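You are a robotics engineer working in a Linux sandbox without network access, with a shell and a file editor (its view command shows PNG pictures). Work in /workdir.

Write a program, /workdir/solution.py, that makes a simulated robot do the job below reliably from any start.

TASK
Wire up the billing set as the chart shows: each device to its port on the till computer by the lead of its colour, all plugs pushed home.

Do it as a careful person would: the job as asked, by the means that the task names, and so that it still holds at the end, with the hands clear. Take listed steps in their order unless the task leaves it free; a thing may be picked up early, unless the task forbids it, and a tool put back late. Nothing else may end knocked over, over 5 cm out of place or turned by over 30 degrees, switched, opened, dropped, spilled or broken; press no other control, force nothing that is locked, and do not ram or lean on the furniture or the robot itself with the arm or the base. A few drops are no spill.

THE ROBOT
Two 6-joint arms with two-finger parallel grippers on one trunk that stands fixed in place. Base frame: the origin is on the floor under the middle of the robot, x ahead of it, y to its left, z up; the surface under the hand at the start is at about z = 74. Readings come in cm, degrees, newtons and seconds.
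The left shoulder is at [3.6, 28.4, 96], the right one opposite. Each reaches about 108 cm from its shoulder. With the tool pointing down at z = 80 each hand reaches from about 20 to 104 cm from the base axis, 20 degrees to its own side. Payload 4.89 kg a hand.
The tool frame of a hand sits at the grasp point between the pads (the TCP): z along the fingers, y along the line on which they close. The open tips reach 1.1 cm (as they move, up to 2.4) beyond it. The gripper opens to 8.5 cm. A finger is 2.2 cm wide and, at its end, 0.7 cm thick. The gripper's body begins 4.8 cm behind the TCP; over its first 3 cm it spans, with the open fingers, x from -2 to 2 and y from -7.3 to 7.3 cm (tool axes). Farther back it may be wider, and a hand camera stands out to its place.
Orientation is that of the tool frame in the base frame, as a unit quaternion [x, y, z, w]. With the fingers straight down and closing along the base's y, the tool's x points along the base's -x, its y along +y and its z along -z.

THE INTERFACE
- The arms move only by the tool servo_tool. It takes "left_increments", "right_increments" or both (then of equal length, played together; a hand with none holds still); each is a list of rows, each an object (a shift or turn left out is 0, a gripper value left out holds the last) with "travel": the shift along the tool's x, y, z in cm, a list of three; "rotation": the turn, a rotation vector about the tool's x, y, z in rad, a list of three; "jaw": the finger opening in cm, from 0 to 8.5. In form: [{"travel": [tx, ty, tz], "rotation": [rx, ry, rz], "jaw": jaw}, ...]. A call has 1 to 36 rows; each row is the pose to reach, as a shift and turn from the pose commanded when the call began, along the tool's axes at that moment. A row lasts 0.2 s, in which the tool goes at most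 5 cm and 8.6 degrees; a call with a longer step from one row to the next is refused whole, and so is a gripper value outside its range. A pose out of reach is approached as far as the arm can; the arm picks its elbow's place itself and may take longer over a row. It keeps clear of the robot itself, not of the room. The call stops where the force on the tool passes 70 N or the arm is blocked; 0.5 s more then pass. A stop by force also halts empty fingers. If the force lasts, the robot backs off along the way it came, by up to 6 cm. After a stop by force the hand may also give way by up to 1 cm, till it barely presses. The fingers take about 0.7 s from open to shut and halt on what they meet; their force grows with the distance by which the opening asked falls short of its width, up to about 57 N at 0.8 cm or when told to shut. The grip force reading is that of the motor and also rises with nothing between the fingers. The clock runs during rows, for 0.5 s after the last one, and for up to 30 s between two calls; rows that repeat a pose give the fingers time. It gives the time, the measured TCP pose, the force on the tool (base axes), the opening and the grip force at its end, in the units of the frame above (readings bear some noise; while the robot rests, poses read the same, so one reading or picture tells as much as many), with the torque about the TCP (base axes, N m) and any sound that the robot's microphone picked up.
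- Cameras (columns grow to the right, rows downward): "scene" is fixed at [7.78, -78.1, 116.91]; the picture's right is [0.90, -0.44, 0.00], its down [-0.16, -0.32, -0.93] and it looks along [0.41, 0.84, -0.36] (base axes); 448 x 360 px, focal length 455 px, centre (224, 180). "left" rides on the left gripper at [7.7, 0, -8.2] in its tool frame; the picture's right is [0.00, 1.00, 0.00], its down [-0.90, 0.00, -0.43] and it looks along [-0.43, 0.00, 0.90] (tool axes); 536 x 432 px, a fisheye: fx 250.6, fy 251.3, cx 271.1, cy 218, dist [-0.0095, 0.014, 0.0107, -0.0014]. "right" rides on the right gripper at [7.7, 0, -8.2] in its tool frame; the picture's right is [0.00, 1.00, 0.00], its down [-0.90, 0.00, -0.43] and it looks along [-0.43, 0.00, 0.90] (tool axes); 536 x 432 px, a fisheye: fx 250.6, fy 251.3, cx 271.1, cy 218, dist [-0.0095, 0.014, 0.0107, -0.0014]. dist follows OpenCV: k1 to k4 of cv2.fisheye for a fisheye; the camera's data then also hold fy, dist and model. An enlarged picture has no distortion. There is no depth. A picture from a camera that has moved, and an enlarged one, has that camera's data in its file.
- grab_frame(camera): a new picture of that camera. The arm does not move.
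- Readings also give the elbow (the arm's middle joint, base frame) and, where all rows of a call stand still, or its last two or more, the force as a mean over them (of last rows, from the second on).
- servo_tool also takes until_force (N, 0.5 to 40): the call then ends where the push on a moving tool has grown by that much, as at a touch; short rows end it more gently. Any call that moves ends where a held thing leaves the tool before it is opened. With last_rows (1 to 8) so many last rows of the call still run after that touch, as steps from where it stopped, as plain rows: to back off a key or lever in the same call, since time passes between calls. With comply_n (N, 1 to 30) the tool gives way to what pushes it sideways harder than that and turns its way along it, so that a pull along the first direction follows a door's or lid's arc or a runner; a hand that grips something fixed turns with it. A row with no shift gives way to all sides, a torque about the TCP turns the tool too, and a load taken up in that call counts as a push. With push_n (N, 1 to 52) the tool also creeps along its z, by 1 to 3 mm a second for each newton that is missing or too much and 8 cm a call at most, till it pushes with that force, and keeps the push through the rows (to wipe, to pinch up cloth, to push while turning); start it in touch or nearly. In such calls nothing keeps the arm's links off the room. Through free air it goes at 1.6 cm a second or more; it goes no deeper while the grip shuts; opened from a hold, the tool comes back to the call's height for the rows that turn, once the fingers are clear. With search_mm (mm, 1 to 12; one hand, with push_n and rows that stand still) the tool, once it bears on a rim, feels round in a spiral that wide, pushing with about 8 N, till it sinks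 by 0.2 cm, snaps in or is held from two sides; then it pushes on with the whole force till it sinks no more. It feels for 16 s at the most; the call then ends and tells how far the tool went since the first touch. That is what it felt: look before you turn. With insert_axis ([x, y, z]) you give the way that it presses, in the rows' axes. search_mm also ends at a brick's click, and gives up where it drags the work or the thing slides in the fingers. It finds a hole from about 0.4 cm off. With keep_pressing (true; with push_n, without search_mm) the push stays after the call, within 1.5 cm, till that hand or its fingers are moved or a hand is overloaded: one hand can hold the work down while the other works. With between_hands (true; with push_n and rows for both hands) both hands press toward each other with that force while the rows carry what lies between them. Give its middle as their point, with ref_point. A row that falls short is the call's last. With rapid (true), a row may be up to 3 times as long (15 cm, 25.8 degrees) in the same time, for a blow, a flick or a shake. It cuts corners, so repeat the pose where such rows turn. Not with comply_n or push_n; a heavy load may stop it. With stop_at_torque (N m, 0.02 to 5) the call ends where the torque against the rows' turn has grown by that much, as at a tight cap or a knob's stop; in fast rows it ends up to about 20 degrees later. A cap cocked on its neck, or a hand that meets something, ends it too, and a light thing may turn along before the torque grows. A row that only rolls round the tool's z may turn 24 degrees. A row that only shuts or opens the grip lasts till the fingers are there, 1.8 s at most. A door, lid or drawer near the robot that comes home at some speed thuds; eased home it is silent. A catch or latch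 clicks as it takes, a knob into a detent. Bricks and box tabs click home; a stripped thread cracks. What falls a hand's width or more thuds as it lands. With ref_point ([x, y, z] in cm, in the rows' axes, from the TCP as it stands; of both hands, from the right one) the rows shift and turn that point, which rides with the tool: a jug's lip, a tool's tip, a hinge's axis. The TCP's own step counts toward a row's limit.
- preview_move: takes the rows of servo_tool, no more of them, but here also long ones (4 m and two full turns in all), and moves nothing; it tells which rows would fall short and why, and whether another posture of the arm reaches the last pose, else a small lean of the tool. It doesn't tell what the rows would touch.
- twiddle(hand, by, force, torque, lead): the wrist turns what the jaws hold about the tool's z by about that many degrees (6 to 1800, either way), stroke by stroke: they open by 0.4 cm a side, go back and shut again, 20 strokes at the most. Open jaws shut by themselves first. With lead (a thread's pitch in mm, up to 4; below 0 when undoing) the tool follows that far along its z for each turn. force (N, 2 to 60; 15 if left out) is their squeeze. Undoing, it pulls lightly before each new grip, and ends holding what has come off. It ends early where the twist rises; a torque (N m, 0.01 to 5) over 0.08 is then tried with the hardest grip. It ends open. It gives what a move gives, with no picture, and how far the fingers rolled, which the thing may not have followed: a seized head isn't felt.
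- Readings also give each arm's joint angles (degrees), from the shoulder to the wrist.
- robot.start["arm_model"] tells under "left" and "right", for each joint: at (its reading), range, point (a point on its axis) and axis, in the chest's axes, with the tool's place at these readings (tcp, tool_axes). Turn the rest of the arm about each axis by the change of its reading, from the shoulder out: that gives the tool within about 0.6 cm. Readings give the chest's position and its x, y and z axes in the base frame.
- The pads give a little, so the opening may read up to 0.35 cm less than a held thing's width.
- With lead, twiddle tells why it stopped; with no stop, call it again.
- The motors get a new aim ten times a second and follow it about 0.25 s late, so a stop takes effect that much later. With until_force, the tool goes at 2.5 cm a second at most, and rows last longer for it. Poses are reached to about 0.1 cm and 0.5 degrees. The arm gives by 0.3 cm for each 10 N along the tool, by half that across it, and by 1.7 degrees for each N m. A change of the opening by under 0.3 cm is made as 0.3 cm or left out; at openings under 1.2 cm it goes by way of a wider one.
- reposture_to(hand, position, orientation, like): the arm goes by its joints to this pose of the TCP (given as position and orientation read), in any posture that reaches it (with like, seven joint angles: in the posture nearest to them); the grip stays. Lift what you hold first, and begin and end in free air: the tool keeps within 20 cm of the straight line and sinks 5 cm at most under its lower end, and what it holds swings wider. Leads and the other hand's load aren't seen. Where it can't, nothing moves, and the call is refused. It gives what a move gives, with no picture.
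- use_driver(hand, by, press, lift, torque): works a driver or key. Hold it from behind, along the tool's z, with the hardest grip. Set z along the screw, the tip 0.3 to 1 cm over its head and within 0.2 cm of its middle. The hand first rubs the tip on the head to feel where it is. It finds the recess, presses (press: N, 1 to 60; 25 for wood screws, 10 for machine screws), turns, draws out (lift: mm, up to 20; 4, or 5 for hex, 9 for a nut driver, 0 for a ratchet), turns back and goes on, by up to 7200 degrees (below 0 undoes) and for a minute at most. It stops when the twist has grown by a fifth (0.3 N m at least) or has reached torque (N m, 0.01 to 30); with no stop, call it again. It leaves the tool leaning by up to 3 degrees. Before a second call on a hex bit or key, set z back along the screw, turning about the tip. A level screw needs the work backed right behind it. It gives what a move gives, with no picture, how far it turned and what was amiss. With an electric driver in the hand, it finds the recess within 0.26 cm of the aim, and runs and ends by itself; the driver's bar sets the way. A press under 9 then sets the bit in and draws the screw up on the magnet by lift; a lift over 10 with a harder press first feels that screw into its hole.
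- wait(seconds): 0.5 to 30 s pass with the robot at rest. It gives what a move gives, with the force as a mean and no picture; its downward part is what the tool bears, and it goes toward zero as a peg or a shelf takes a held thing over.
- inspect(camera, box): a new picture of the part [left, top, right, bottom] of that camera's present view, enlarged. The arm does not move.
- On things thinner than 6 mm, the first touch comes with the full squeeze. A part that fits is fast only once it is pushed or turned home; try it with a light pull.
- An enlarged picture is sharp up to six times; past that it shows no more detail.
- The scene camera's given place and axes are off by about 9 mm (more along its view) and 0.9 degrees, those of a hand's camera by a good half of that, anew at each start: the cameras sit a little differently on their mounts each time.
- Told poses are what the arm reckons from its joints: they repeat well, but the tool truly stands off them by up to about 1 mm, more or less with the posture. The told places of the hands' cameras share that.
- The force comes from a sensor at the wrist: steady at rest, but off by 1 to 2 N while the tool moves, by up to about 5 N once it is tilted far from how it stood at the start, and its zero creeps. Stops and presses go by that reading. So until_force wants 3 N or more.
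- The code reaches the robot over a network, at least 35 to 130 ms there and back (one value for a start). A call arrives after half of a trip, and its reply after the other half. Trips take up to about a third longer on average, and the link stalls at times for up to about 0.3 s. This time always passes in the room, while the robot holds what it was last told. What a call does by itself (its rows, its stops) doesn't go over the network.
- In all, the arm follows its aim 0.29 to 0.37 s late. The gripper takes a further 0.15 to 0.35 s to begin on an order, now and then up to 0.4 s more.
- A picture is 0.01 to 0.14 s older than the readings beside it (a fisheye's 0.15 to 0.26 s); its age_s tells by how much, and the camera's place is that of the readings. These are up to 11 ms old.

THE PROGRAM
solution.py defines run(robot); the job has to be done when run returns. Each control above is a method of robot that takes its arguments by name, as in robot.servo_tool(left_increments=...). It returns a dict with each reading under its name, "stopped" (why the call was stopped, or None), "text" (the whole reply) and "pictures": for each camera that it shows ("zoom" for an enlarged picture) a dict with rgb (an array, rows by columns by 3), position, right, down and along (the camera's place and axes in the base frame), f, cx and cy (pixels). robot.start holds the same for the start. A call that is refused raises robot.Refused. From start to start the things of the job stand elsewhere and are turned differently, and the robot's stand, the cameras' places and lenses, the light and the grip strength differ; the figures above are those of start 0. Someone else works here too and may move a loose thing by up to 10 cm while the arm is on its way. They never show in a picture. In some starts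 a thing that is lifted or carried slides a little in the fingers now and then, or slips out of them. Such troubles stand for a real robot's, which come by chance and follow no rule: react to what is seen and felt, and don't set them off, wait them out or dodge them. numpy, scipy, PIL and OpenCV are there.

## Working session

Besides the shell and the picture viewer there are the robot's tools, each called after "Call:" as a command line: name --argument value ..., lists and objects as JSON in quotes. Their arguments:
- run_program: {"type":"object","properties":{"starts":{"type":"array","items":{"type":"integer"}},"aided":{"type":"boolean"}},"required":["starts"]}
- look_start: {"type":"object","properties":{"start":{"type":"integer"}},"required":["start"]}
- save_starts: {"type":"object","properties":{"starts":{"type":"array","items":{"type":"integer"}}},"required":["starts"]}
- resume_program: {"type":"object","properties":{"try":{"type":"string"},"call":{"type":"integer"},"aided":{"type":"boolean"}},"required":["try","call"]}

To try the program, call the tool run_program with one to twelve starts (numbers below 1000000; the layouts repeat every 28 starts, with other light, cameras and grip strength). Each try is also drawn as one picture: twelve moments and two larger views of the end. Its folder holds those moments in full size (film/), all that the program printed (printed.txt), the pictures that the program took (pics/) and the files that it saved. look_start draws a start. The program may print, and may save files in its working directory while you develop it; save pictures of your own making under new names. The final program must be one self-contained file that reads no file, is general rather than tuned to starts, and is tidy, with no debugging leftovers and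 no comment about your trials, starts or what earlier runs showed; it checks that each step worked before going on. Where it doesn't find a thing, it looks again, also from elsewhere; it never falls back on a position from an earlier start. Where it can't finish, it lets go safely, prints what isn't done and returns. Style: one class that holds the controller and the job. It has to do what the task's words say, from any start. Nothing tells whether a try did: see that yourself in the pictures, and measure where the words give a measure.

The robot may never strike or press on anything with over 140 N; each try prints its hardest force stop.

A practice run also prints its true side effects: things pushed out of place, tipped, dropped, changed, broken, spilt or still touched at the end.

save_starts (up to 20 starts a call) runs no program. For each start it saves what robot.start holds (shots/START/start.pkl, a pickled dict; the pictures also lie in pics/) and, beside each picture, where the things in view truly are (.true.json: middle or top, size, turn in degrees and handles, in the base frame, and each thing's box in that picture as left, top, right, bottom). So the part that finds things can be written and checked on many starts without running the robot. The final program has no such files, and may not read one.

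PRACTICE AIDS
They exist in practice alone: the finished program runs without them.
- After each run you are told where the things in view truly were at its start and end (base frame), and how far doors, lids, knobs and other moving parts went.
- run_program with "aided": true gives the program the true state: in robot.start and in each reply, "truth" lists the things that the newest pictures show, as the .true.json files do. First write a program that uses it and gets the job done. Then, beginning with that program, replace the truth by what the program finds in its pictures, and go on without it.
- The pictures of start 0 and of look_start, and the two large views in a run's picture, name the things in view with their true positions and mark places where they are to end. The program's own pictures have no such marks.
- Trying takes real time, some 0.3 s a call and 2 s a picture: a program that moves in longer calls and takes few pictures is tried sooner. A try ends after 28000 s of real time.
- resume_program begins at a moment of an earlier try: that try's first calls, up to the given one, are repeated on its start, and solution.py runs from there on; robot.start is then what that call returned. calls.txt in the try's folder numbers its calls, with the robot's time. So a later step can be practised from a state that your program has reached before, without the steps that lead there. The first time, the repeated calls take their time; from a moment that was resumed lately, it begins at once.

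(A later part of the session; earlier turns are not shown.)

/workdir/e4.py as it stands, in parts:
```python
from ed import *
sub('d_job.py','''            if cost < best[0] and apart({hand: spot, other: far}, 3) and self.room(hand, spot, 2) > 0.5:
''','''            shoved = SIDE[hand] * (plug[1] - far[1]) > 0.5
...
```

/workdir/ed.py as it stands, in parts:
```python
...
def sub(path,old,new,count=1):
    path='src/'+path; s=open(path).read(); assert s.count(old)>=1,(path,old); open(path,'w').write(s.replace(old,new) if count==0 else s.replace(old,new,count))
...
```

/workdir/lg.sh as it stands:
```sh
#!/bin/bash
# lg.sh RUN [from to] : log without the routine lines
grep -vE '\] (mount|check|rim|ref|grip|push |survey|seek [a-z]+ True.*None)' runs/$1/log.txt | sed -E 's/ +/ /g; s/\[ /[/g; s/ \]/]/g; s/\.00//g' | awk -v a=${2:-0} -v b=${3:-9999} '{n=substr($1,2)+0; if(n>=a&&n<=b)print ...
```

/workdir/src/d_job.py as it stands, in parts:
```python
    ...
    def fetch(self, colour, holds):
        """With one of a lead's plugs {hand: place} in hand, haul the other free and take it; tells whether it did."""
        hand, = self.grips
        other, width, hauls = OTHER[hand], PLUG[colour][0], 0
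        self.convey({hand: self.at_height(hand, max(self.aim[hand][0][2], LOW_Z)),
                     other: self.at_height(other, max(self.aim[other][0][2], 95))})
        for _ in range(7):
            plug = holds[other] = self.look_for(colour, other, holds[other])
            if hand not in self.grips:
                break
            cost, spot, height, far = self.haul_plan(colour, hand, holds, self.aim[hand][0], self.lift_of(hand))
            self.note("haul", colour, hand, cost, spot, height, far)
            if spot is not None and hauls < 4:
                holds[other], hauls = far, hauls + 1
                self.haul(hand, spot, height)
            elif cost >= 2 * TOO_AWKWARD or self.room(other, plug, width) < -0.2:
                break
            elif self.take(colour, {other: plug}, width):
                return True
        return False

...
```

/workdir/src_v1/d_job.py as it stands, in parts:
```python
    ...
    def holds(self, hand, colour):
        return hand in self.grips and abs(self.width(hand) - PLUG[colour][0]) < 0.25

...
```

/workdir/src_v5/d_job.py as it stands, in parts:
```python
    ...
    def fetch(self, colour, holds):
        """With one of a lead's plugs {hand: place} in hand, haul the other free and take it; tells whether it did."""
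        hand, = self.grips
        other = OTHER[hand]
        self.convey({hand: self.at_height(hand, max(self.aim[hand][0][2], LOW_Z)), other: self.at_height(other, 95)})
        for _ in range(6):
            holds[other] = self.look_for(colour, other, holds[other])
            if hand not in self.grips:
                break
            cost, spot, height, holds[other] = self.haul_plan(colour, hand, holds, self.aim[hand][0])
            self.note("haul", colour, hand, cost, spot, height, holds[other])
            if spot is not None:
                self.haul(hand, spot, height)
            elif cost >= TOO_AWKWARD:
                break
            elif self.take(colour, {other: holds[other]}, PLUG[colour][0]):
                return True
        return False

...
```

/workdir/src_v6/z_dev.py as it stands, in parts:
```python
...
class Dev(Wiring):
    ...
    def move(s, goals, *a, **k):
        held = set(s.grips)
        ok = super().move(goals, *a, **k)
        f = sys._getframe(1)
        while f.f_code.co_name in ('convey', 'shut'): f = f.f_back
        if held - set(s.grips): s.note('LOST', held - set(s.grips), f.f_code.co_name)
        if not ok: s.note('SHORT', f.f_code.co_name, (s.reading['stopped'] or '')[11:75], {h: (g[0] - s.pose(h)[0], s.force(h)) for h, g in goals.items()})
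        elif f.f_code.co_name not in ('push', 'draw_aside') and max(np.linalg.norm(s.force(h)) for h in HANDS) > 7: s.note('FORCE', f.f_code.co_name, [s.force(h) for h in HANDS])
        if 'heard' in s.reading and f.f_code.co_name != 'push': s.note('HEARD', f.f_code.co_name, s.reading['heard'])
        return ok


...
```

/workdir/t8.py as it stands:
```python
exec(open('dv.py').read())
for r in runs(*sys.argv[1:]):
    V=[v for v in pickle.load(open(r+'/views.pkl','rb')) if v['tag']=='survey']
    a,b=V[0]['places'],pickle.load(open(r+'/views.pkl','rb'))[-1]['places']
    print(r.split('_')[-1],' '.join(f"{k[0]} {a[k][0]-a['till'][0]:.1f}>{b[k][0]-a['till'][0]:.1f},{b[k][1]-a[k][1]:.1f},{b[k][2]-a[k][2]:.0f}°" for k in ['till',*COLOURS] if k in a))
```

Call:
run_program --starts '[101,92,90,64,112,113,115,117,119,121,122,124]' --aided true

```text
start 101: the program ran to its end; ended at 442 s after 333 calls; force stops 0; side effects: none; picture: runs/032_start101/film.png
truly, at the start (base frame, cm): blue lead middle [52.6, 11.7, 74.3]; blue plug middle [52.5, 33.8, 74.5], turned 0.0 degrees; blue plug middle [52.7, -10.4, 74.5], turned -180.0 degrees; red lead middle [32.3, 7.8, 74.3]; red plug middle [34.4, 29.8, 74.6], turned -10.0 degrees; red plug middle [31.6, -14.3, 74.5], turned 177.0 degrees; green lead middle [46.6, 2.7, 74.3]; green plug middle [49.1, 24.6, 74.6], turned -7.0 degrees; green plug middle [44.2, -19.2, 74.6], turned 176.0 degrees; yellow lead middle [33.4, 15.9, 74.3]; yellow plug middle [32.6, 38.2, 74.7], turned 1.0 degrees; yellow plug middle [33.9, -6.4, 74.7], turned -179.0 degrees; white lead middle [43.9, 11.2, 74.4]; white plug middle [41.5, 33.2, 74.6], turned 6.0 degrees; white plug middle [46.3, -10.7, 74.7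], turned -175.0 degrees; slotted upright middle [58.5, 50.8, 86.2], turned -90.0 degrees
truly, at the end (base frame, cm): blue lead middle [48.0, 22.3, 74.9]; blue plug middle [54.4, 38.3, 76.2], turned -90.0 degrees; blue plug middle [55.1, 14.2, 76.2], turned -89.0 degrees; red lead middle [45.4, 23.9, 75.0]; red plug middle [58.1, 25.8, 76.2], turned -91.0 degrees; red plug middle [55.1, 18.2, 76.2], turned -90.0 degrees; green lead middle [48.7, 5.2, 75.7]; green plug middle [55.1, 6.2, 76.2], turned -90.0 degrees; green plug middle [58.1, -4.9, 76.2], turned -90.0 degrees; yellow lead middle [44.4, -6.5, 75.0]; yellow plug middle [55.3, 2.2, 76.2], turned -90.0 degrees; yellow plug middle [56.3, -13.4, 76.2], turned -90.0 degrees; white lead middle [47.9, -3.9, 75.0]; white plug middle [55.1, 10.2, 76.2], turned -91.0 degrees; white plug middle [54.7, -21.2, 76.2], turned -93.0 degrees; back panel middle [46.7, 55.3, 79.4], turned -90.0 degrees

start 92: the program ran to its end; ended at 524 s after 365 calls; force stops 0; side effects: none; picture: runs/032_start92/film.png
truly, at the start (base frame, cm): blue lead middle [47.9, -1.9, 74.3]; blue plug middle [45.7, 20.0, 74.5], turned 6.0 degrees; blue plug middle [51.3, -23.7, 74.6], turned -172.0 degrees; red lead middle [33.4, -10.8, 74.3]; red plug middle [30.6, 11.1, 74.5], turned 8.0 degrees; red plug middle [36.4, -32.7, 74.5], turned -172.0 degrees; green lead middle [50.1, -13.2, 74.3]; green plug middle [53.4, 8.6, 74.6], turned -8.0 degrees; green plug middle [47.9, -35.2, 74.6], turned 177.0 degrees; yellow lead middle [48.1, -2.7, 74.4]; yellow plug middle [52.7, 18.8, 74.7], turned -3.0 degrees; yellow plug middle [44.7, -24.4, 74.7], turned -177.0 degrees; white lead middle [39.4, -10.9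, 74.3]; white plug middle [37.9, 11.2, 74.6], turned 4.0 degrees; white plug middle [40.7, -32.9, 74.6], turned -176.0 degrees; slotted upright middle [58.5, 35.8, 86.2], turned -90.0 degrees
truly, at the end (base frame, cm): blue lead middle [44.8, 12.0, 74.9]; blue plug middle [54.7, 23.3, 76.2], turned -90.0 degrees; blue plug middle [55.1, -0.7, 76.2], turned -91.0 degrees; red lead middle [45.3, 8.8, 75.1]; red plug middle [58.1, 10.8, 76.2], turned -90.0 degrees; red plug middle [55.1, 3.3, 76.2], turned -90.0 degrees; green lead middle [45.3, -15.5, 74.9]; green plug middle [55.1, -8.7, 76.2], turned -91.0 degrees; green plug middle [58.1, -19.9, 76.2], turned -90.0 degrees; yellow lead middle [44.4, -20.3, 74.9]; yellow plug middle [55.3, -12.7, 76.2], turned -92.0 degrees; yellow plug middle [56.3, -28.4, 76.2], turned -90.0 degrees; white lead middle [47.0, -20.7, 75.4]; white plug middle [55.1, -4.7, 76.2], turned -90.0 degrees; white plug middle [55.6, -36.4, 76.2], turned -90.0 degrees; back panel middle [46.7, 40.3, 79.4], turned -90.0 degrees

start 90: the program ran to its end; ended at 497 s after 349 calls; force stops 0; side effects: none; picture: runs/032_start90/film.png
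truly, at the start (base frame, cm): blue lead middle [44.5, 4.8, 74.3]; blue plug middle [40.6, 26.5, 74.5], turned 9.0 degrees; blue plug middle [48.2, -16.9, 74.5], turned -171.0 degrees; red lead middle [27.3, -6.8, 74.3]; red plug middle [27.0, 15.3, 74.5], turned 1.0 degrees; red plug middle [27.8, -28.9, 74.5], turned -179.0 degrees; green lead middle [44.1, -1.3, 74.4]; green plug middle [45.5, 20.2, 74.6], turned 12.0 degrees; green plug middle [42.2, -22.7, 74.6], turned -170.0 degrees; yellow lead middle [32.3, 7.5, 74.3]; yellow plug middle [34.5, 29.7, 74.7], turned -6.0 degrees; yellow plug middle [30.1, -14.7, 74.7], turned 174.0 degrees; white lead middle [44.6, -5.6, 74.3]; white plug middle [40.9, 16.3, 74.6], turned 9.0 degrees; white plug middle [47.7, -27.5, 74.6], turned -171.0 degrees; slotted upright middle [53.5, 40.8, 86.2], turned -90.0 degrees
truly, at the end (base frame, cm): blue lead middle [42.5, 12.0, 74.9]; blue plug middle [48.3, 28.3, 76.2], turned -91.0 degrees; blue plug middle [50.1, 4.2, 76.2], turned -89.0 degrees; red lead middle [40.4, 13.9, 75.0]; red plug middle [53.1, 15.8, 76.2], turned -90.0 degrees; red plug middle [50.1, 8.3, 76.2], turned -90.0 degrees; green lead middle [40.4, -10.8, 75.0]; green plug middle [50.1, -3.8, 76.2], turned -90.0 degrees; green plug middle [53.1, -14.9, 76.2], turned -89.0 degrees; yellow lead middle [39.3, -16.4, 75.1]; yellow plug middle [50.3, -7.8, 76.2], turned -90.0 degrees; yellow plug middle [51.3, -23.4, 76.2], turned -90.0 degrees; white lead middle [43.4, -14.3, 74.8]; white plug middle [50.1, 0.2, 76.2], turned -90.0 degrees; white plug middle [50.4, -31.9, 76.2], turned -91.0 degrees; slotted upright middle [53.5, 40.8, 86.2], turned -90.0 degrees

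start 64: the program ran to its end; ended at 557 s after 362 calls; force stops 0; side effects: none; picture: runs/032_start64/film.png
truly, at the start (base frame, cm): blue lead middle [47.9, -1.9, 74.3]; blue plug middle [45.7, 20.0, 74.5], turned 6.0 degrees; blue plug middle [51.3, -23.7, 74.6], turned -172.0 degrees; red lead middle [33.4, -10.8, 74.3]; red plug middle [30.6, 11.1, 74.5], turned 8.0 degrees; red plug middle [36.4, -32.7, 74.5], turned -172.0 degrees; green lead middle [50.1, -13.2, 74.3]; green plug middle [53.4, 8.6, 74.6], turned -8.0 degrees; green plug middle [47.9, -35.2, 74.6], turned 177.0 degrees; yellow lead middle [48.1, -2.7, 74.4]; yellow plug middle [52.7, 18.8, 74.7], turned -3.0 degrees; yellow plug middle [44.7, -24.4, 74.7], turned -177.0 degrees; white lead middle [39.4, -10.9, 74.3]; white plug middle [37.9, 11.2, 74.6], turned 4.0 degrees; white plug middle [40.7, -32.9, 74.6], turned -176.0 degrees; receipt printer middle [62.7, 21.8, 79.3], turned -90.0 degrees
truly, at the end (base frame, cm): blue lead middle [44.7, 11.9, 74.9]; blue plug middle [54.7, 23.3, 76.2], turned -90.0 degrees; blue plug middle [55.0, -0.7, 76.2], turned -92.0 degrees; red lead middle [45.3, 8.8, 75.1]; red plug middle [58.1, 10.8, 76.2], turned -91.0 degrees; red plug middle [55.1, 3.2, 76.2], turned -90.0 degrees; green lead middle [45.3, -15.4, 75.0]; green plug middle [55.1, -8.8, 76.2], turned -91.0 degrees; green plug middle [58.1, -19.9, 76.2], turned -88.0 degrees; yellow lead middle [44.3, -20.6, 74.9]; yellow plug middle [55.3, -12.8, 76.2], turned -91.0 degrees; yellow plug middle [56.3, -28.4, 76.2], turned -91.0 degrees; white lead middle [46.9, -20.7, 75.4]; white plug middle [55.0, -4.8, 76.2], turned -90.0 degrees; white plug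 middle [55.6, -36.3, 76.2], turned -90.0 degrees; back panel middle [46.7, 40.3, 79.4], turned -90.0 degrees

start 112: the program ran to its end; ended at 410 s after 320 calls; force stops 0; side effects: none; picture: runs/032_start112/film.png
truly, at the start (base frame, cm): blue lead middle [42.8, 2.9, 74.3]; blue plug middle [37.6, 24.2, 74.5], turned 5.0 degrees; blue plug middle [48.9, -18.2, 74.5], turned -166.0 degrees; red lead middle [26.8, -5.5, 74.3]; red plug middle [27.2, 16.7, 74.5], turned -1.0 degrees; red plug middle [26.6, -27.5, 74.5], turned 179.0 degrees; green lead middle [39.9, -1.6, 74.4]; green plug middle [45.4, 19.7, 74.6], turned -15.0 degrees; green plug middle [39.6, -23.1, 74.6], turned -164.0 degrees; yellow lead middle [31.8, -3.5, 74.3]; yellow plug middle [31.6, 18.8, 74.7], turned 1.0 degrees; yellow plug middle [32.1, -25.8, 74.7], turned -179.0 degrees; white lead middle [37.0, -7.2, 74.3]; white plug middle [37.2, 14.9, 74.6], turned -1.0 degrees; white plug middle [36.8, -29.3, 74.6], turned 179.0 degrees; power supply middle [56.1, -31.0, 76.4], turned -90.0 degrees
truly, at the end (base frame, cm): blue lead middle [43.5, 11.2, 75.6]; blue plug middle [49.3, 28.4, 76.2], turned -84.0 degrees; blue plug middle [50.0, 4.3, 76.1], turned -87.0 degrees; red lead middle [40.2, 13.7, 75.1]; red plug middle [53.0, 15.9, 76.2], turned -92.0 degrees; red plug middle [50.1, 8.4, 76.2], turned -90.0 degrees; green lead middle [40.4, -10.6, 74.9]; green plug middle [50.1, -3.6, 76.2], turned -90.0 degrees; green plug middle [53.1, -14.9, 76.2], turned -89.0 degrees; yellow lead middle [39.3, -16.1, 75.1]; yellow plug middle [50.3, -7.6, 76.2], turned -90.0 degrees; yellow plug middle [51.2, -23.4, 76.2], turned -90.0 degrees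; white lead middle [42.1, -14.8, 75.2]; white plug middle [50.0, 0.4, 76.2], turned -91.0 degrees; white plug middle [50.6, -30.9, 76.2], turned -91.0 degrees; slotted upright middle [53.5, 40.8, 86.2], turned -90.0 degrees

start 113: the program ran to its end; ended at 459 s after 329 calls; force stops 0; side effects: none; picture: runs/032_start113/film.png
truly, at the start (base frame, cm): blue lead middle [40.9, 0.7, 74.3]; blue plug middle [40.6, 22.8, 74.5], turned 1.0 degrees; blue plug middle [41.3, -21.4, 74.5], turned -179.0 degrees; red lead middle [27.7, -7.7, 74.3]; red plug middle [26.7, 14.4, 74.5], turned 3.0 degrees; red plug middle [28.9, -29.8, 74.5], turned -177.0 degrees; green lead middle [46.3, -7.5, 74.3]; green plug middle [49.1, 14.4, 74.6], turned -7.0 degrees; green plug middle [43.7, -29.5, 74.6], turned 173.0 degrees; yellow lead middle [29.1, 8.3, 74.3]; yellow plug middle [27.8, 30.6, 74.7], turned 3.0 degrees; yellow plug middle [30.3, -13.9, 74.7], turned -177.0 degrees; white lead middle [35.5, 1.3, 74.3]; white plug middle [34.8, 23.4, 74.6], turned 2.0 degrees; white plug middle [36.1, -20.8, 74.6], turned -178.0 degrees; price display middle [59.2, -14.9, 83.0], turned -90.0 degrees
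truly, at the end (base frame, cm): blue lead middle [39.7, 16.6, 74.9]; blue plug middle [49.4, 28.5, 76.2], turned -94.0 degrees; blue plug middle [50.1, 4.2, 76.2], turned -90.0 degrees; red lead middle [40.3, 13.9, 75.1]; red plug middle [53.1, 15.9, 76.2], turned -93.0 degrees; red plug middle [50.1, 8.2, 76.2], turned -90.0 degrees; green lead middle [40.3, -10.2, 74.8]; green plug middle [50.1, -3.9, 76.2], turned -90.0 degrees; green plug middle [53.1, -14.9, 76.2], turned -90.0 degrees; yellow lead middle [39.3, -16.4, 75.1]; yellow plug middle [50.3, -7.9, 76.2], turned -90.0 degrees; yellow plug middle [51.3, -23.4, 76.2], turned -90.0 degrees; white lead middle [41.9, -15.8, 75.1]; white plug middle [50.1, 0.1, 76.2], turned -89.0 degrees; white plug middle [50.6, -31.4, 76.1], turned -91.0 degrees; slotted upright middle [53.5, 40.8, 86.2], turned -90.0 degrees

start 115: the program ran to its end; ended at 470 s after 327 calls; force stops 0; side effects: none; picture: runs/032_start115/film.png
truly, at the start (base frame, cm): blue lead middle [43.1, 2.3, 74.3]; blue plug middle [38.2, 23.6, 74.5], turned 9.0 degrees; blue plug middle [47.9, -19.0, 74.5], turned -177.0 degrees; red lead middle [26.6, -13.8, 74.3]; red plug middle [26.5, 8.3, 74.5], turned 0.0 degrees; red plug middle [26.9, -35.9, 74.5], turned -180.0 degrees; green lead middle [43.4, -8.4, 74.4]; green plug middle [43.5, 13.6, 74.6], turned 6.0 degrees; green plug middle [44.9, -30.3, 74.6], turned -172.0 degrees; yellow lead middle [30.9, 0.7, 74.3]; yellow plug middle [31.7, 22.9, 74.7], turned -2.0 degrees; yellow plug middle [30.1, -21.6, 74.7], turned 178.0 degrees; white lead middle [37.1, -9.2, 74.3]; white plug middle [36.2, 12.9, 74.6], turned 2.0 degrees; white plug middle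 [37.9, -31.3, 74.6], turned -178.0 degrees; bar code reader middle [59.1, 10.8, 80.7], turned -90.0 degrees
truly, at the end (base frame, cm): blue lead middle [39.2, 12.1, 74.9]; blue plug middle [48.1, 23.6, 76.2], turned -94.0 degrees; blue plug middle [50.1, -0.7, 76.2], turned -90.0 degrees; red lead middle [40.3, 8.7, 75.1]; red plug middle [53.1, 10.8, 76.2], turned -91.0 degrees; red plug middle [50.1, 3.3, 76.2], turned -90.0 degrees; green lead middle [40.3, -15.2, 74.8]; green plug middle [50.1, -8.7, 76.2], turned -90.0 degrees; green plug middle [53.1, -19.9, 76.2], turned -89.0 degrees; yellow lead middle [39.3, -21.6, 75.1]; yellow plug middle [50.2, -12.7, 76.2], turned -90.0 degrees; yellow plug middle [51.2, -28.4, 76.2], turned -88.0 degrees; white lead middle [42.4, -21.2, 75.2]; white plug middle [50.1, -4.7, 76.2], turned -89.0 degrees; white plug middle [50.5, -37.2, 76.2], turned -89.0 degrees; slotted upright middle [53.5, 35.8, 86.2], turned -90.0 degrees

start 117: the program ran to its end; ended at 564 s after 391 calls; force stops 0; side effects: none; picture: runs/032_start117/film.png
truly, at the start (base frame, cm): blue lead middle [46.9, -6.8, 74.3]; blue plug middle [45.4, 15.2, 74.5], turned 4.0 degrees; blue plug middle [48.3, -28.9, 74.5], turned -176.0 degrees; red lead middle [27.5, -16.9, 74.3]; red plug middle [28.7, 5.2, 74.5], turned -3.0 degrees; red plug middle [26.5, -38.9, 74.5], turned 177.0 degrees; green lead middle [44.4, -18.9, 74.3]; green plug middle [44.0, 3.2, 74.6], turned 2.0 degrees; green plug middle [44.2, -41.0, 74.6], turned 179.0 degrees; yellow lead middle [34.5, -8.9, 74.3]; yellow plug middle [32.2, 13.2, 74.7], turned -1.0 degrees; yellow plug middle [38.0, -31.0, 74.7], turned -174.0 degrees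; white lead middle [36.1, -6.0, 74.4]; white plug middle [38.2, 16.0, 74.6], turned -5.0 degrees; white plug middle [33.8, -27.9, 74.6], turned -179.0 degrees; bar code reader middle [59.2, 5.8, 80.7], turned -90.0 degrees
truly, at the end (base frame, cm): blue lead middle [39.6, 6.3, 74.9]; blue plug middle [49.5, 18.4, 76.2], turned -87.0 degrees; blue plug middle [50.1, -5.8, 76.2], turned -90.0 degrees; red lead middle [40.3, 3.7, 75.1]; red plug middle [53.1, 5.8, 76.1], turned -91.0 degrees; red plug middle [50.1, -1.8, 76.2], turned -90.0 degrees; green lead middle [40.3, -18.7, 74.9]; green plug middle [50.1, -13.8, 76.2], turned -91.0 degrees; green plug middle [53.1, -24.9, 76.2], turned -90.0 degrees; yellow lead middle [39.4, -27.0, 75.1]; yellow plug middle [50.3, -17.8, 76.2], turned -90.0 degrees; yellow plug middle [51.2, -33.4, 76.2], turned -90.0 degrees; white lead middle [41.7, -25.5, 75.2]; white plug middle [50.1, -9.8, 76.2], turned -89.0 degrees; white plug middle [50.5, -41.1, 76.2], turned -95.0 degrees; slotted upright middle [53.5, 30.8, 86.2], turned -90.0 degrees

start 119: the program ran to its end; ended at 441 s after 326 calls; force stops 0; side effects: none; picture: runs/032_start119/film.png
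truly, at the start (base frame, cm): blue lead middle [37.8, 5.9, 74.3]; blue plug middle [37.3, 28.0, 74.5], turned 1.0 degrees; blue plug middle [38.2, -16.2, 74.5], turned -179.0 degrees; red lead middle [29.8, -4.8, 74.3]; red plug middle [28.6, 17.3, 74.5], turned 3.0 degrees; red plug middle [31.1, -26.8, 74.5], turned -177.0 degrees; green lead middle [46.6, -7.7, 74.3]; green plug middle [48.2, 14.3, 74.6], turned -4.0 degrees; green plug middle [45.1, -29.8, 74.6], turned 176.0 degrees; yellow lead middle [27.4, 6.3, 74.3]; yellow plug middle [26.6, 28.5, 74.7], turned 2.0 degrees; yellow plug middle [28.2, -16.0, 74.7], turned -178.0 degrees; white lead middle [41.3, -4.1, 74.3]; white plug middle [42.2, 18.1, 74.6], turned -2.0 degrees; white plug middle [40.4, -26.2, 74.6], turned 178.0 degrees; power supply middle [57.9, -31.4, 76.4], turned -90.0 degrees
truly, at the end (base frame, cm): blue lead middle [42.0, 12.5, 74.9]; blue plug middle [48.9, 28.4, 76.2], turned -90.0 degrees; blue plug middle [50.1, 4.2, 76.2], turned -89.0 degrees; red lead middle [40.3, 13.9, 75.0]; red plug middle [53.1, 16.3, 76.2], turned -90.0 degrees; red plug middle [50.0, 8.2, 76.2], turned -88.0 degrees; green lead middle [41.7, -5.8, 75.1]; green plug middle [50.1, -3.8, 76.2], turned -89.0 degrees; green plug middle [53.1, -14.9, 76.2], turned -90.0 degrees; yellow lead middle [39.4, -16.5, 75.0]; yellow plug middle [50.3, -7.8, 76.2], turned -90.0 degrees; yellow plug middle [51.3, -23.4, 76.2], turned -89.0 degrees; white lead middle [44.0, -13.6, 74.8]; white plug middle [50.1, 0.3, 76.2], turned -91.0 degrees; white plug middle [50.6, -31.3, 76.2], turned -91.0 degrees; slotted upright middle [53.5, 40.8, 86.2], turned -90.0 degrees

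start 121: the program ran to its end; ended at 598 s after 406 calls; force stops 0; side effects: none; picture: runs/032_start121/film.png
truly, at the start (base frame, cm): blue lead middle [44.0, 1.6, 74.3]; blue plug middle [40.4, 23.4, 74.5], turned 8.0 degrees; blue plug middle [47.6, -20.1, 74.5], turned -171.0 degrees; red lead middle [27.7, -6.2, 74.3]; red plug middle [25.6, 15.8, 74.5], turned 6.0 degrees; red plug middle [29.9, -28.2, 74.5], turned -174.0 degrees; green lead middle [43.3, -7.5, 74.3]; green plug middle [43.1, 14.5, 74.6], turned -3.0 degrees; green plug middle [44.6, -29.6, 74.6], turned -178.0 degrees; yellow lead middle [32.3, 4.9, 74.3]; yellow plug middle [33.5, 27.1, 74.7], turned -3.0 degrees; yellow plug middle [31.0, -17.4, 74.7], turned 177.0 degrees; white lead middle [37.2, -1.8, 74.3]; white plug middle [35.8, 20.3, 74.6], turned 4.0 degrees; white plug middle [38.5, -23.9, 74.6], turned -176.0 degrees; bar code reader middle [59.2, 15.8, 80.7], turned -90.0 degrees
truly, at the end (base frame, cm): blue lead middle [44.0, 11.3, 75.7]; blue plug middle [49.5, 28.3, 76.1], turned -86.0 degrees; blue plug middle [50.0, 4.2, 76.2], turned -90.0 degrees; red lead middle [40.3, 13.5, 75.2]; red plug middle [53.1, 15.8, 76.2], turned -90.0 degrees; red plug middle [50.1, 8.2, 76.2], turned -90.0 degrees; green lead middle [40.4, -10.4, 74.9]; green plug middle [50.1, -3.8, 76.2], turned -91.0 degrees; green plug middle [53.1, -14.9, 76.2], turned -89.0 degrees; yellow lead middle [39.4, -15.8, 75.0]; yellow plug middle [50.3, -7.8, 76.2], turned -90.0 degrees; yellow plug middle [51.3, -23.4, 76.2], turned -90.0 degrees; white lead middle [42.2, -15.2, 75.5]; white plug middle [50.1, 0.3, 76.2], turned -91.0 degrees; white plug middle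 [50.6, -31.4, 76.2], turned -90.0 degrees; slotted upright middle [53.5, 40.8, 86.2], turned -90.0 degrees

start 122: the program ran to its end; ended at 473 s after 347 calls; force stops 0; side effects: none; picture: runs/032_start122/film.png
truly, at the start (base frame, cm): blue lead middle [42.1, 17.5, 74.3]; blue plug middle [38.6, 39.4, 74.5], turned 9.0 degrees; blue plug middle [45.6, -4.3, 74.5], turned -171.0 degrees; red lead middle [26.5, 4.8, 74.3]; red plug middle [25.7, 26.9, 74.5], turned 2.0 degrees; red plug middle [27.5, -17.2, 74.5], turned -178.0 degrees; green lead middle [48.5, 5.0, 74.3]; green plug middle [51.0, 27.0, 74.6], turned -6.0 degrees; green plug middle [46.3, -17.0, 74.6], turned 174.0 degrees; yellow lead middle [31.5, 14.1, 74.3]; yellow plug middle [33.9, 36.3, 74.7], turned -6.0 degrees; yellow plug middle [29.2, -8.0, 74.7], turned 174.0 degrees; white lead middle [37.9, 6.2, 74.3]; white plug middle [36.6, 28.3, 74.6], turned 3.0 degrees; white plug middle [39.0, -15.9, 74.6], turned -177.0 degrees; slotted upright middle [53.5, 50.8, 86.2], turned -90.0 degrees
truly, at the end (base frame, cm): blue lead middle [43.2, 21.9, 75.0]; blue plug middle [49.5, 38.2, 76.2], turned -92.0 degrees; blue plug middle [50.1, 14.2, 76.2], turned -90.0 degrees; red lead middle [40.3, 23.8, 75.0]; red plug middle [53.1, 25.8, 76.2], turned -91.0 degrees; red plug middle [50.1, 18.2, 76.2], turned -90.0 degrees; green lead middle [40.4, -1.0, 74.9]; green plug middle [50.1, 6.2, 76.2], turned -90.0 degrees; green plug middle [53.1, -4.9, 76.2], turned -89.0 degrees; yellow lead middle [39.3, -6.3, 75.1]; yellow plug middle [50.3, 2.2, 76.2], turned -90.0 degrees; yellow plug middle [51.3, -13.4, 76.2], turned -91.0 degrees; white lead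 middle [43.1, -4.3, 74.7]; white plug middle [50.1, 10.2, 76.2], turned -90.0 degrees; white plug middle [50.6, -21.4, 76.2], turned -92.0 degrees; slotted upright middle [53.5, 50.8, 86.2], turned -90.0 degrees

start 124: the program ran to its end; ended at 571 s after 381 calls; force stops 0; side effects: none; picture: runs/032_start124/film.png
truly, at the start (base frame, cm): blue lead middle [43.1, 7.6, 74.3]; blue plug middle [38.7, 29.3, 74.5], turned 12.0 degrees; blue plug middle [47.7, -14.0, 74.6], turned -167.0 degrees; red lead middle [26.6, -8.9, 74.3]; red plug middle [25.8, 13.2, 74.5], turned 2.0 degrees; red plug middle [27.6, -31.0, 74.5], turned -178.0 degrees; green lead middle [45.8, -1.5, 74.3]; green plug middle [44.4, 20.5, 74.6], turned 4.0 degrees; green plug middle [47.3, -23.6, 74.6], turned -176.0 degrees; yellow lead middle [36.1, 0.8, 74.4]; yellow plug middle [31.0, 22.4, 74.7], turned 9.0 degrees; yellow plug middle [39.5, -21.0, 74.7], turned 177.0 degrees; white lead middle [34.5, -7.3, 74.3]; white plug middle [35.6, 14.8, 74.6], turned -3.0 degrees; white plug middle [33.8, -29.3, 74.6], turned 178.0 degrees; slotted upright middle [53.5, 40.8, 86.2], turned -90.0 degrees
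truly, at the end (base frame, cm): blue lead middle [40.3, 14.5, 74.9]; blue plug middle [49.2, 28.8, 76.2], turned -91.0 degrees; blue plug middle [50.0, 4.1, 76.2], turned -87.0 degrees; red lead middle [40.3, 14.1, 75.1]; red plug middle [53.1, 16.2, 76.2], turned -92.0 degrees; red plug middle [50.1, 8.2, 76.2], turned -90.0 degrees; green lead middle [42.2, -5.6, 75.0]; green plug middle [50.1, -3.7, 76.2], turned -92.0 degrees; green plug middle [53.1, -14.9, 76.2], turned -91.0 degrees; yellow lead middle [39.4, -16.0, 74.8]; yellow plug middle [50.3, -7.8, 76.2], turned -90.0 degrees; yellow plug middle [51.3, -23.4, 76.2], turned -90.0 degrees; white lead middle [41.8, -15.7, 75.4]; white plug middle [50.0, 0.2, 76.2], turned -89.0 degrees; white plug middle [50.4, -31.3, 76.2], turned -91.0 degrees; slotted upright middle [53.5, 40.8, 86.2], turned -90.0 degrees
```

```bash
cd /workdir && cp -r src src_v7 && python3 t8.py '032*' | cut -c1-200; python3 sq.py '032*' | cut -c1-220; cat runs/032*/printed.txt | head; grep -h -A4 RETAKE runs/032*/log.txt | cut -c1-150; grep -h "SEARCH" runs/032*/log.txt | cut -c1-220
```

```text
start64 t 0.0>0.2,-0.0,0° r 2.8>3.0,0.0,0° b -0.1>-0.3,1.5,-4° w -0.9>0.5,0.0,-1° g 3.0>3.0,-0.0,0° y 1.0>1.0,0.0,2°
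start90 t 0.0>0.2,0.0,0° r 2.9>3.0,-0.0,-1° b -3.2>-1.7,2.2,-7° w -0.2>0.5,0.1,-0° g 2.9>3.0,0.0,1° y 0.9>1.0,-0.0,-0°
start92 t 0.0>0.0,0.0,0° r 3.0>3.1,0.0,-2° b 0.0>-0.2,1.5,-5° w -0.8>0.5,0.0,1° g 3.0>3.1,0.0,0° y 0.9>1.1,-0.0,1°
start101 t 0.0>0.4,-0.0,0° r 3.1>3.1,0.0,1° b -0.8>-0.5,2.1,-6° w -2.9>-0.2,0.1,0° g 3.0>3.1,0.0,1° y 1.0>1.1,-0.0,-0°
start112 t 0.0>0.5,0.2,0° r 3.1>3.2,-0.0,-0° b 0.1>-0.6,1.7,1° w -1.3>0.6,0.0,0° g 3.0>3.1,-0.0,0° y 1.0>1.1,0.0,1°
start113 t 0.0>0.4,-0.0,0° r 3.2>3.3,-0.0,-0° b -0.4>-0.4,1.2,-4° w 0.5>0.6,0.0,-0° g 3.0>3.1,0.0,-0° y 1.0>1.0,0.0,-0°
start115 t 0.0>0.7,0.1,0° r 2.9>3.0,0.0,2° b -2.6>-1.8,1.5,-5° w 0.4>0.5,0.0,-0° g 3.1>3.1,-0.0,0° y 1.0>1.0,-0.0,-0°
start117 t 0.0>-0.0,0.0,0° r 3.0>3.0,-0.0,-0° b -1.9>-0.4,2.0,-6° w -2.8>0.4,-0.3,0° g 3.0>3.1,0.0,0° y 1.0>1.1,0.0,-0°
start119 t 0.0>-0.1,0.2,0° r 2.1>3.2,0.2,-5° b -0.9>-1.0,1.1,-3° w 0.5>0.6,-0.0,0° g 3.0>3.1,-0.0,0° y 1.0>1.1,0.0,0°
start121 t 0.0>0.2,0.1,0° r 3.0>3.1,0.0,0° b 0.0>-0.4,1.6,-0° w 0.5>0.6,0.1,0° g 2.9>3.0,0.0,-1° y 0.9>1.1,0.0,1°
start122 t 0.0>0.5,-0.0,0° r 3.0>3.0,0.0,-0° b -3.6>-0.5,1.0,-3° w 0.4>0.6,-0.1,-0° g 2.9>3.1,-0.0,0° y 0.9>1.1,-0.0,0°
start124 t 0.0>0.5,-0.0,0° r 2.0>3.1,-0.1,2° b -3.3>-0.7,2.3,-6° w -1.1>0.6,-0.1,0° g 3.1>3.2,0.0,0° y 1.0>1.1,-0.0,-0°
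032:112(0) G Bvg Wvbvg1.8 Y . R =10
032:113(1) G Bvg h . Wvbvg h . Y short:push@250 R =10
032:115(3) G Wvg h . Bvwvg Y h . R =10
032:117(5) h . G h . Bvg h h . Wvbvg h . Yvg h . R =10
032:90(6) h . G h . Bvg . Wvbvg2.8 Y h . R =10
032:119(7) G h . Bvg2.6 Wvbvg2.8 R h . Y =10
032:64(8) h . Y h . Bvy lay@116 short:lay_down@118 h . Bvy h . Gvbvy slid@223 Wvgvy R =10
032:92(8) h . Y h . Bvy lay@117 short:lay_down@119 h . Bvy h . Gvbvy Wvgvy R =10
032:121(9) G h . Bvg lay@104 h . B h h h h h not@201 h not@206 h not@211 lay@211 Y Wvy short:lift_out@288 R =10
032:122(10) B h . Gvb . Wvbvg2.8 Y h . R =10
032:124(12) B h . Gvb2.6 Y h h h . Wvbvy lay@242 short:lay_down@244 . W h . R =10
032:101(17) Tb/@28 W Bvw1.8 . Gvbvw3.6 R Y =10
[104 148s] RETAKE blue right
[104 148s] LAY DOWN blue right [ 0.49  0.   -2.2   0.  ] [ 41.41 -12.65 -69.29] 24.53
[112 167s] look for blue right ([ 42.05 -14.01 -50.  ]) [ 41.41 -12.65 -69.29]
[112 167s] haul blue left 2.10 [ 28.42  25.26 109.15] 21 [ 40.39  -9.22 -70.85]
[117 179s] look for blue right ([ 40.35  -9.94 -72.  ]) [ 40.39  -9.22 -70.85]
--
[242 369s] RETAKE white left
[242 369s] LAY DOWN white left [ 0.57  0.   -2.38  0.  ] [30.67 17.69 85.73] 5.41
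[244 375s] SHORT lay_down row 9 (left hand): the force on the tool changed by as much as w {left:([ 0.02  0.01 -0.18] [-0.7 -0.7  0.1])}
[250 384s] look for white left ([30.78 18.31 90.  ]) [30.67 17.69 85.73]
[250 384s] haul white right 0.00 None None [30.78 18.31 90.  ]
--
[116 177s] RETAKE blue right
[116 177s] LAY DOWN blue right [ 0.57 -0.   -2.44  0.  ] [ 46.66  -8.26 -69.15] 12.58
[118 182s] SHORT lay_down row 9 (right hand): the force on the tool changed by as much as  {right:([ 0.03 -0.02 -0.15] [0.3 0.2 1. ])}
[124 192s] look for blue right ([  46.92   -9.73 -107.  ]) [ 46.66  -8.26 -69.15]
[124 192s] haul blue left 3.02 [ 33.55  26.21 110.4 ] 27 [ 45.23  -5.19 -69.6 ]
--
[117 166s] RETAKE blue right
[117 166s] LAY DOWN blue right [ 0.65 -0.   -2.48  0.  ] [ 45.63  -8.59 -70.68] 13.11
[119 172s] SHORT lay_down row 9 (right hand): the force on the tool changed by as much as  {right:([ 0.    0.02 -0.18] [0.4 0.  0.1])}
[125 181s] look for blue right ([  45.9   -10.54 -108.  ]) [ 45.63  -8.59 -70.68]
[125 181s] haul blue left 3.09 [ 33.44  26.16 108.76] 27 [ 44.21  -5.56 -71.24]
[250 360s] push yellow till 0.4:-0 0.5:7 0.6:16 0.6:22 0.6:28 0.6:36 0.6:42 SEARCH [0.31 0.24 0.05] snap : it sank and bears ag
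```

```bash
cd /workdir && W=170 ./lg.sh 032_start121 85 260; cat sq.py
```

```text
[89 116s] look for blue right ([47.55 -19.88 -82.]) [47.59 -20.08 -81.]
[89 116s] haul blue left 1.51 [37.42 19.26 104.52] 17 [47.25 -18.69 -75.48]
[94 128s] look for blue right ([47.45 -18.11 -78.]) [47.25 -18.69 -75.48]
[94 128s] haul blue left 0.07 None None [47.45 -18.11 -78.]
[101 137s] lift blue (green) 0
[104 148s] RETAKE blue right
[104 148s] LAY DOWN blue right [0.49 0. -2.2 0.] [41.41 -12.65 -69.29] 24.53
[112 167s] look for blue right ([42.05 -14.01 -50.]) [41.41 -12.65 -69.29]
[112 167s] haul blue left 2.10 [28.42 25.26 109.15] 21 [40.39 -9.22 -70.85]
[117 179s] look for blue right ([40.35 -9.94 -72.]) [40.39 -9.22 -70.85]
[117 179s] haul blue left 0 None None [40.35 -9.94 -72.]
[124 188s] lift blue () 0
[135 207s] FORCE press ([-12.8 1.1 3.5] [-0.1 -0.3 -0.3])
[136 208s] FORCE press ([-14.7 1. 3.2] [0. -0.1 -0.6])
[137 209s] FORCE press ([-22.4 1.6 5.5] [0. 0.1 -0.4])
[138 210s] FORCE press ([-19. -0.1 7.7] [0.2 0.6 -0.6])
[138 210s] HEARD press snap
[152 232s] FORCE press ([0. -0.7 -0.6] [-10.7 2.1 1.4])
[153 233s] FORCE press ([-0.1 -0.5 -0.8] [-14.3 -0.3 2.3])
[154 234s] FORCE press ([0.1 -0.3 -0.8] [-17.5 0.7 2.1])
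[155 236s] FORCE press ([0.1 -0.4 -1.] [-25. 0.1 3.4])
[156 237s] FORCE press ([0.2 -0.3 -0.6] [-20.2 -0.6 2.5])
[156 237s] HEARD press snap
[163 245s] seek blue True 0.88 [51.29 28.27 -3.] 0.01 [51.38 28.57 0.22]
[167 249s] order wyr {w:bg}
[167 249s] plan white 7.02 (right)
[178 264s] look for white left ([36.79 19.89 89.]) [36.85 20.39 87.]
[178 264s] haul white right 5.92 [37.42 -36.74 -89.52] 12 [37.07 4.76 90.48]
[183 278s] look for white left ([40.49 5.26 80.]) [37.07 4.76 90.48]
[183 278s] haul white right 7.08 [34.42 -36.74 -98.25] 17 [40.05 2.05 81.75]
[188 289s] look for white left ([40.69 3.66 77.]) [40.05 2.05 81.75]
[188 289s] haul white right 7.81 [34.42 -36.74 -98.82] 21 [40.01 -0.67 81.18]
[193 298s] look for white left ([41.05 1.96 82.]) [40.01 -0.67 81.18]
[193 298s] haul white right 7.55 [34.42 -36.74 -99.72] 21 [40.59 -0.77 80.28]
[198 306s] look for white left ([41.09 2.16 82.]) [40.59 -0.77 80.28]
[198 306s] haul white right 7.58 [34.42 -36.74 -99.72] 21 [40.59 -0.77 80.28]
[201 310s] NOT SEEN CLOSE left white [41.09 2.16 82.]
[203 314s] look for white left ([41.05 2.06 83.]) [41.09 2.16 82.]
[203 314s] haul white right 7.57 [34.42 -36.74 -99.7] 21 [40.57 -0.77 80.3]
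[206 318s] NOT SEEN CLOSE left white [41.05 2.06 83.]
[208 321s] look for white left ([41.05 2.06 82.]) [41.05 2.06 83.]
[208 321s] haul white right 7.57 [34.42 -36.74 -99.7] 21 [40.57 -0.77 80.3]
[211 325s] NOT SEEN CLOSE left white [41.05 2.06 82.]
[211 325s] LAY DOWN white right [0.54 -0. -2.09 0.] [34.51 -29.17 -101.83] 25.98
[223 349s] order ywr {w:b}
[223 349s] plan yellow 0.12 (left right)
[231 359s] grasp yellow () {left:(1.60 76.72) right:(1.60 77)}
[233 359s] lift yellow () 0
[244 377s] FORCE press ([0.2 0.9 0.] [-8.7 -0.8 1.6])
[245 378s] FORCE press ([0.3 1.2 0.] [-8.9 -0.1 1.8])
[246 379s] FORCE press ([0.2 1.1 0.1] [-13.3 -0.5 3.1])
[247 381s] FORCE press ([0.3 0.9 -0.2] [-16.7 1. 3.5])
[248 382s] FORCE press ([0.1 1.2 0.1] [-23.4 -1. 5.9])
[249 383s] FORCE press ([0.1 0.4 -0.3] [-20.9 0.4 3.1])
[249 383s] HEARD press snap
import glob,re,sys
for r in sorted(sum((glob.glob('runs/'+p) for p in sys.argv[1:]),[]),key=lambda r:(int(r.split('start')[-1])%28,r)):
    done=set(); seq=[]
    for l in open(r+'/log.txt'):
        w=l.split()
        if len(w)<3: continue
        if w[2]=='lift':
            cov=re.findall(r'[a-z]+',' '.join(w[4:]).split(')')[0]); cov=[c for c in cov if c in('red','blue','white','green','yellow')]
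            seq.append(w[3][0].upper()+''.join(('v' if c in done else '^')+c[0] for c in cov)+(w[-1][:3] if w[-1][0] in '123456789' else '')); done.add(w[3])
        elif w[2]=='haul': seq.append('h' if 'None' not in l else '.' if float(w[5])<20 else 'x')
        elif w[2]=='look' and '()' in l: seq.append('?')
        elif w[2]=='SHORT': seq.append('short:'+w[3]+'@'+w[0][1:])
        elif w[2]=='tug': seq.append('T'+w[3][0]+('~' if ' 0.40 ' in l else '/' if re.search(r'0 -?1 \[',l) else '')+'@'+w[0][1:])
        elif w[2] in('TURN','LAY','NOT','NO','LOST','CHECK','PUSH','CRASH','SLID'): seq.append(w[2].lower()+'@'+w[0][1:])
        elif w[2]=='grasp' and '()' not in l: seq.append('miss@'+w[0][1:])
        elif w[2]=='END': seq.append('='+w[3])
    n=int(r.split('start')[-1]); print(f'{r[5:8]}:{n}({n%28})',' '.join(seq)[:600])
```

```bash
cd /workdir && sed -i "s/not in ('push', 'draw_aside')/not in ('push', 'press', 'draw_aside')/; s/f.f_code.co_name != 'push'/f.f_code.co_name not in ('push', 'press')/" src/z_dev.py && python3 - <<'E'
exec(open('ed.py').read())
sub('d_job.py',"        for _ in range(7):\n            plug = holds[other]","        for _ in range(6):\n            plug = holds[other]")
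E
./mk.sh
```

```text
(no output)
```

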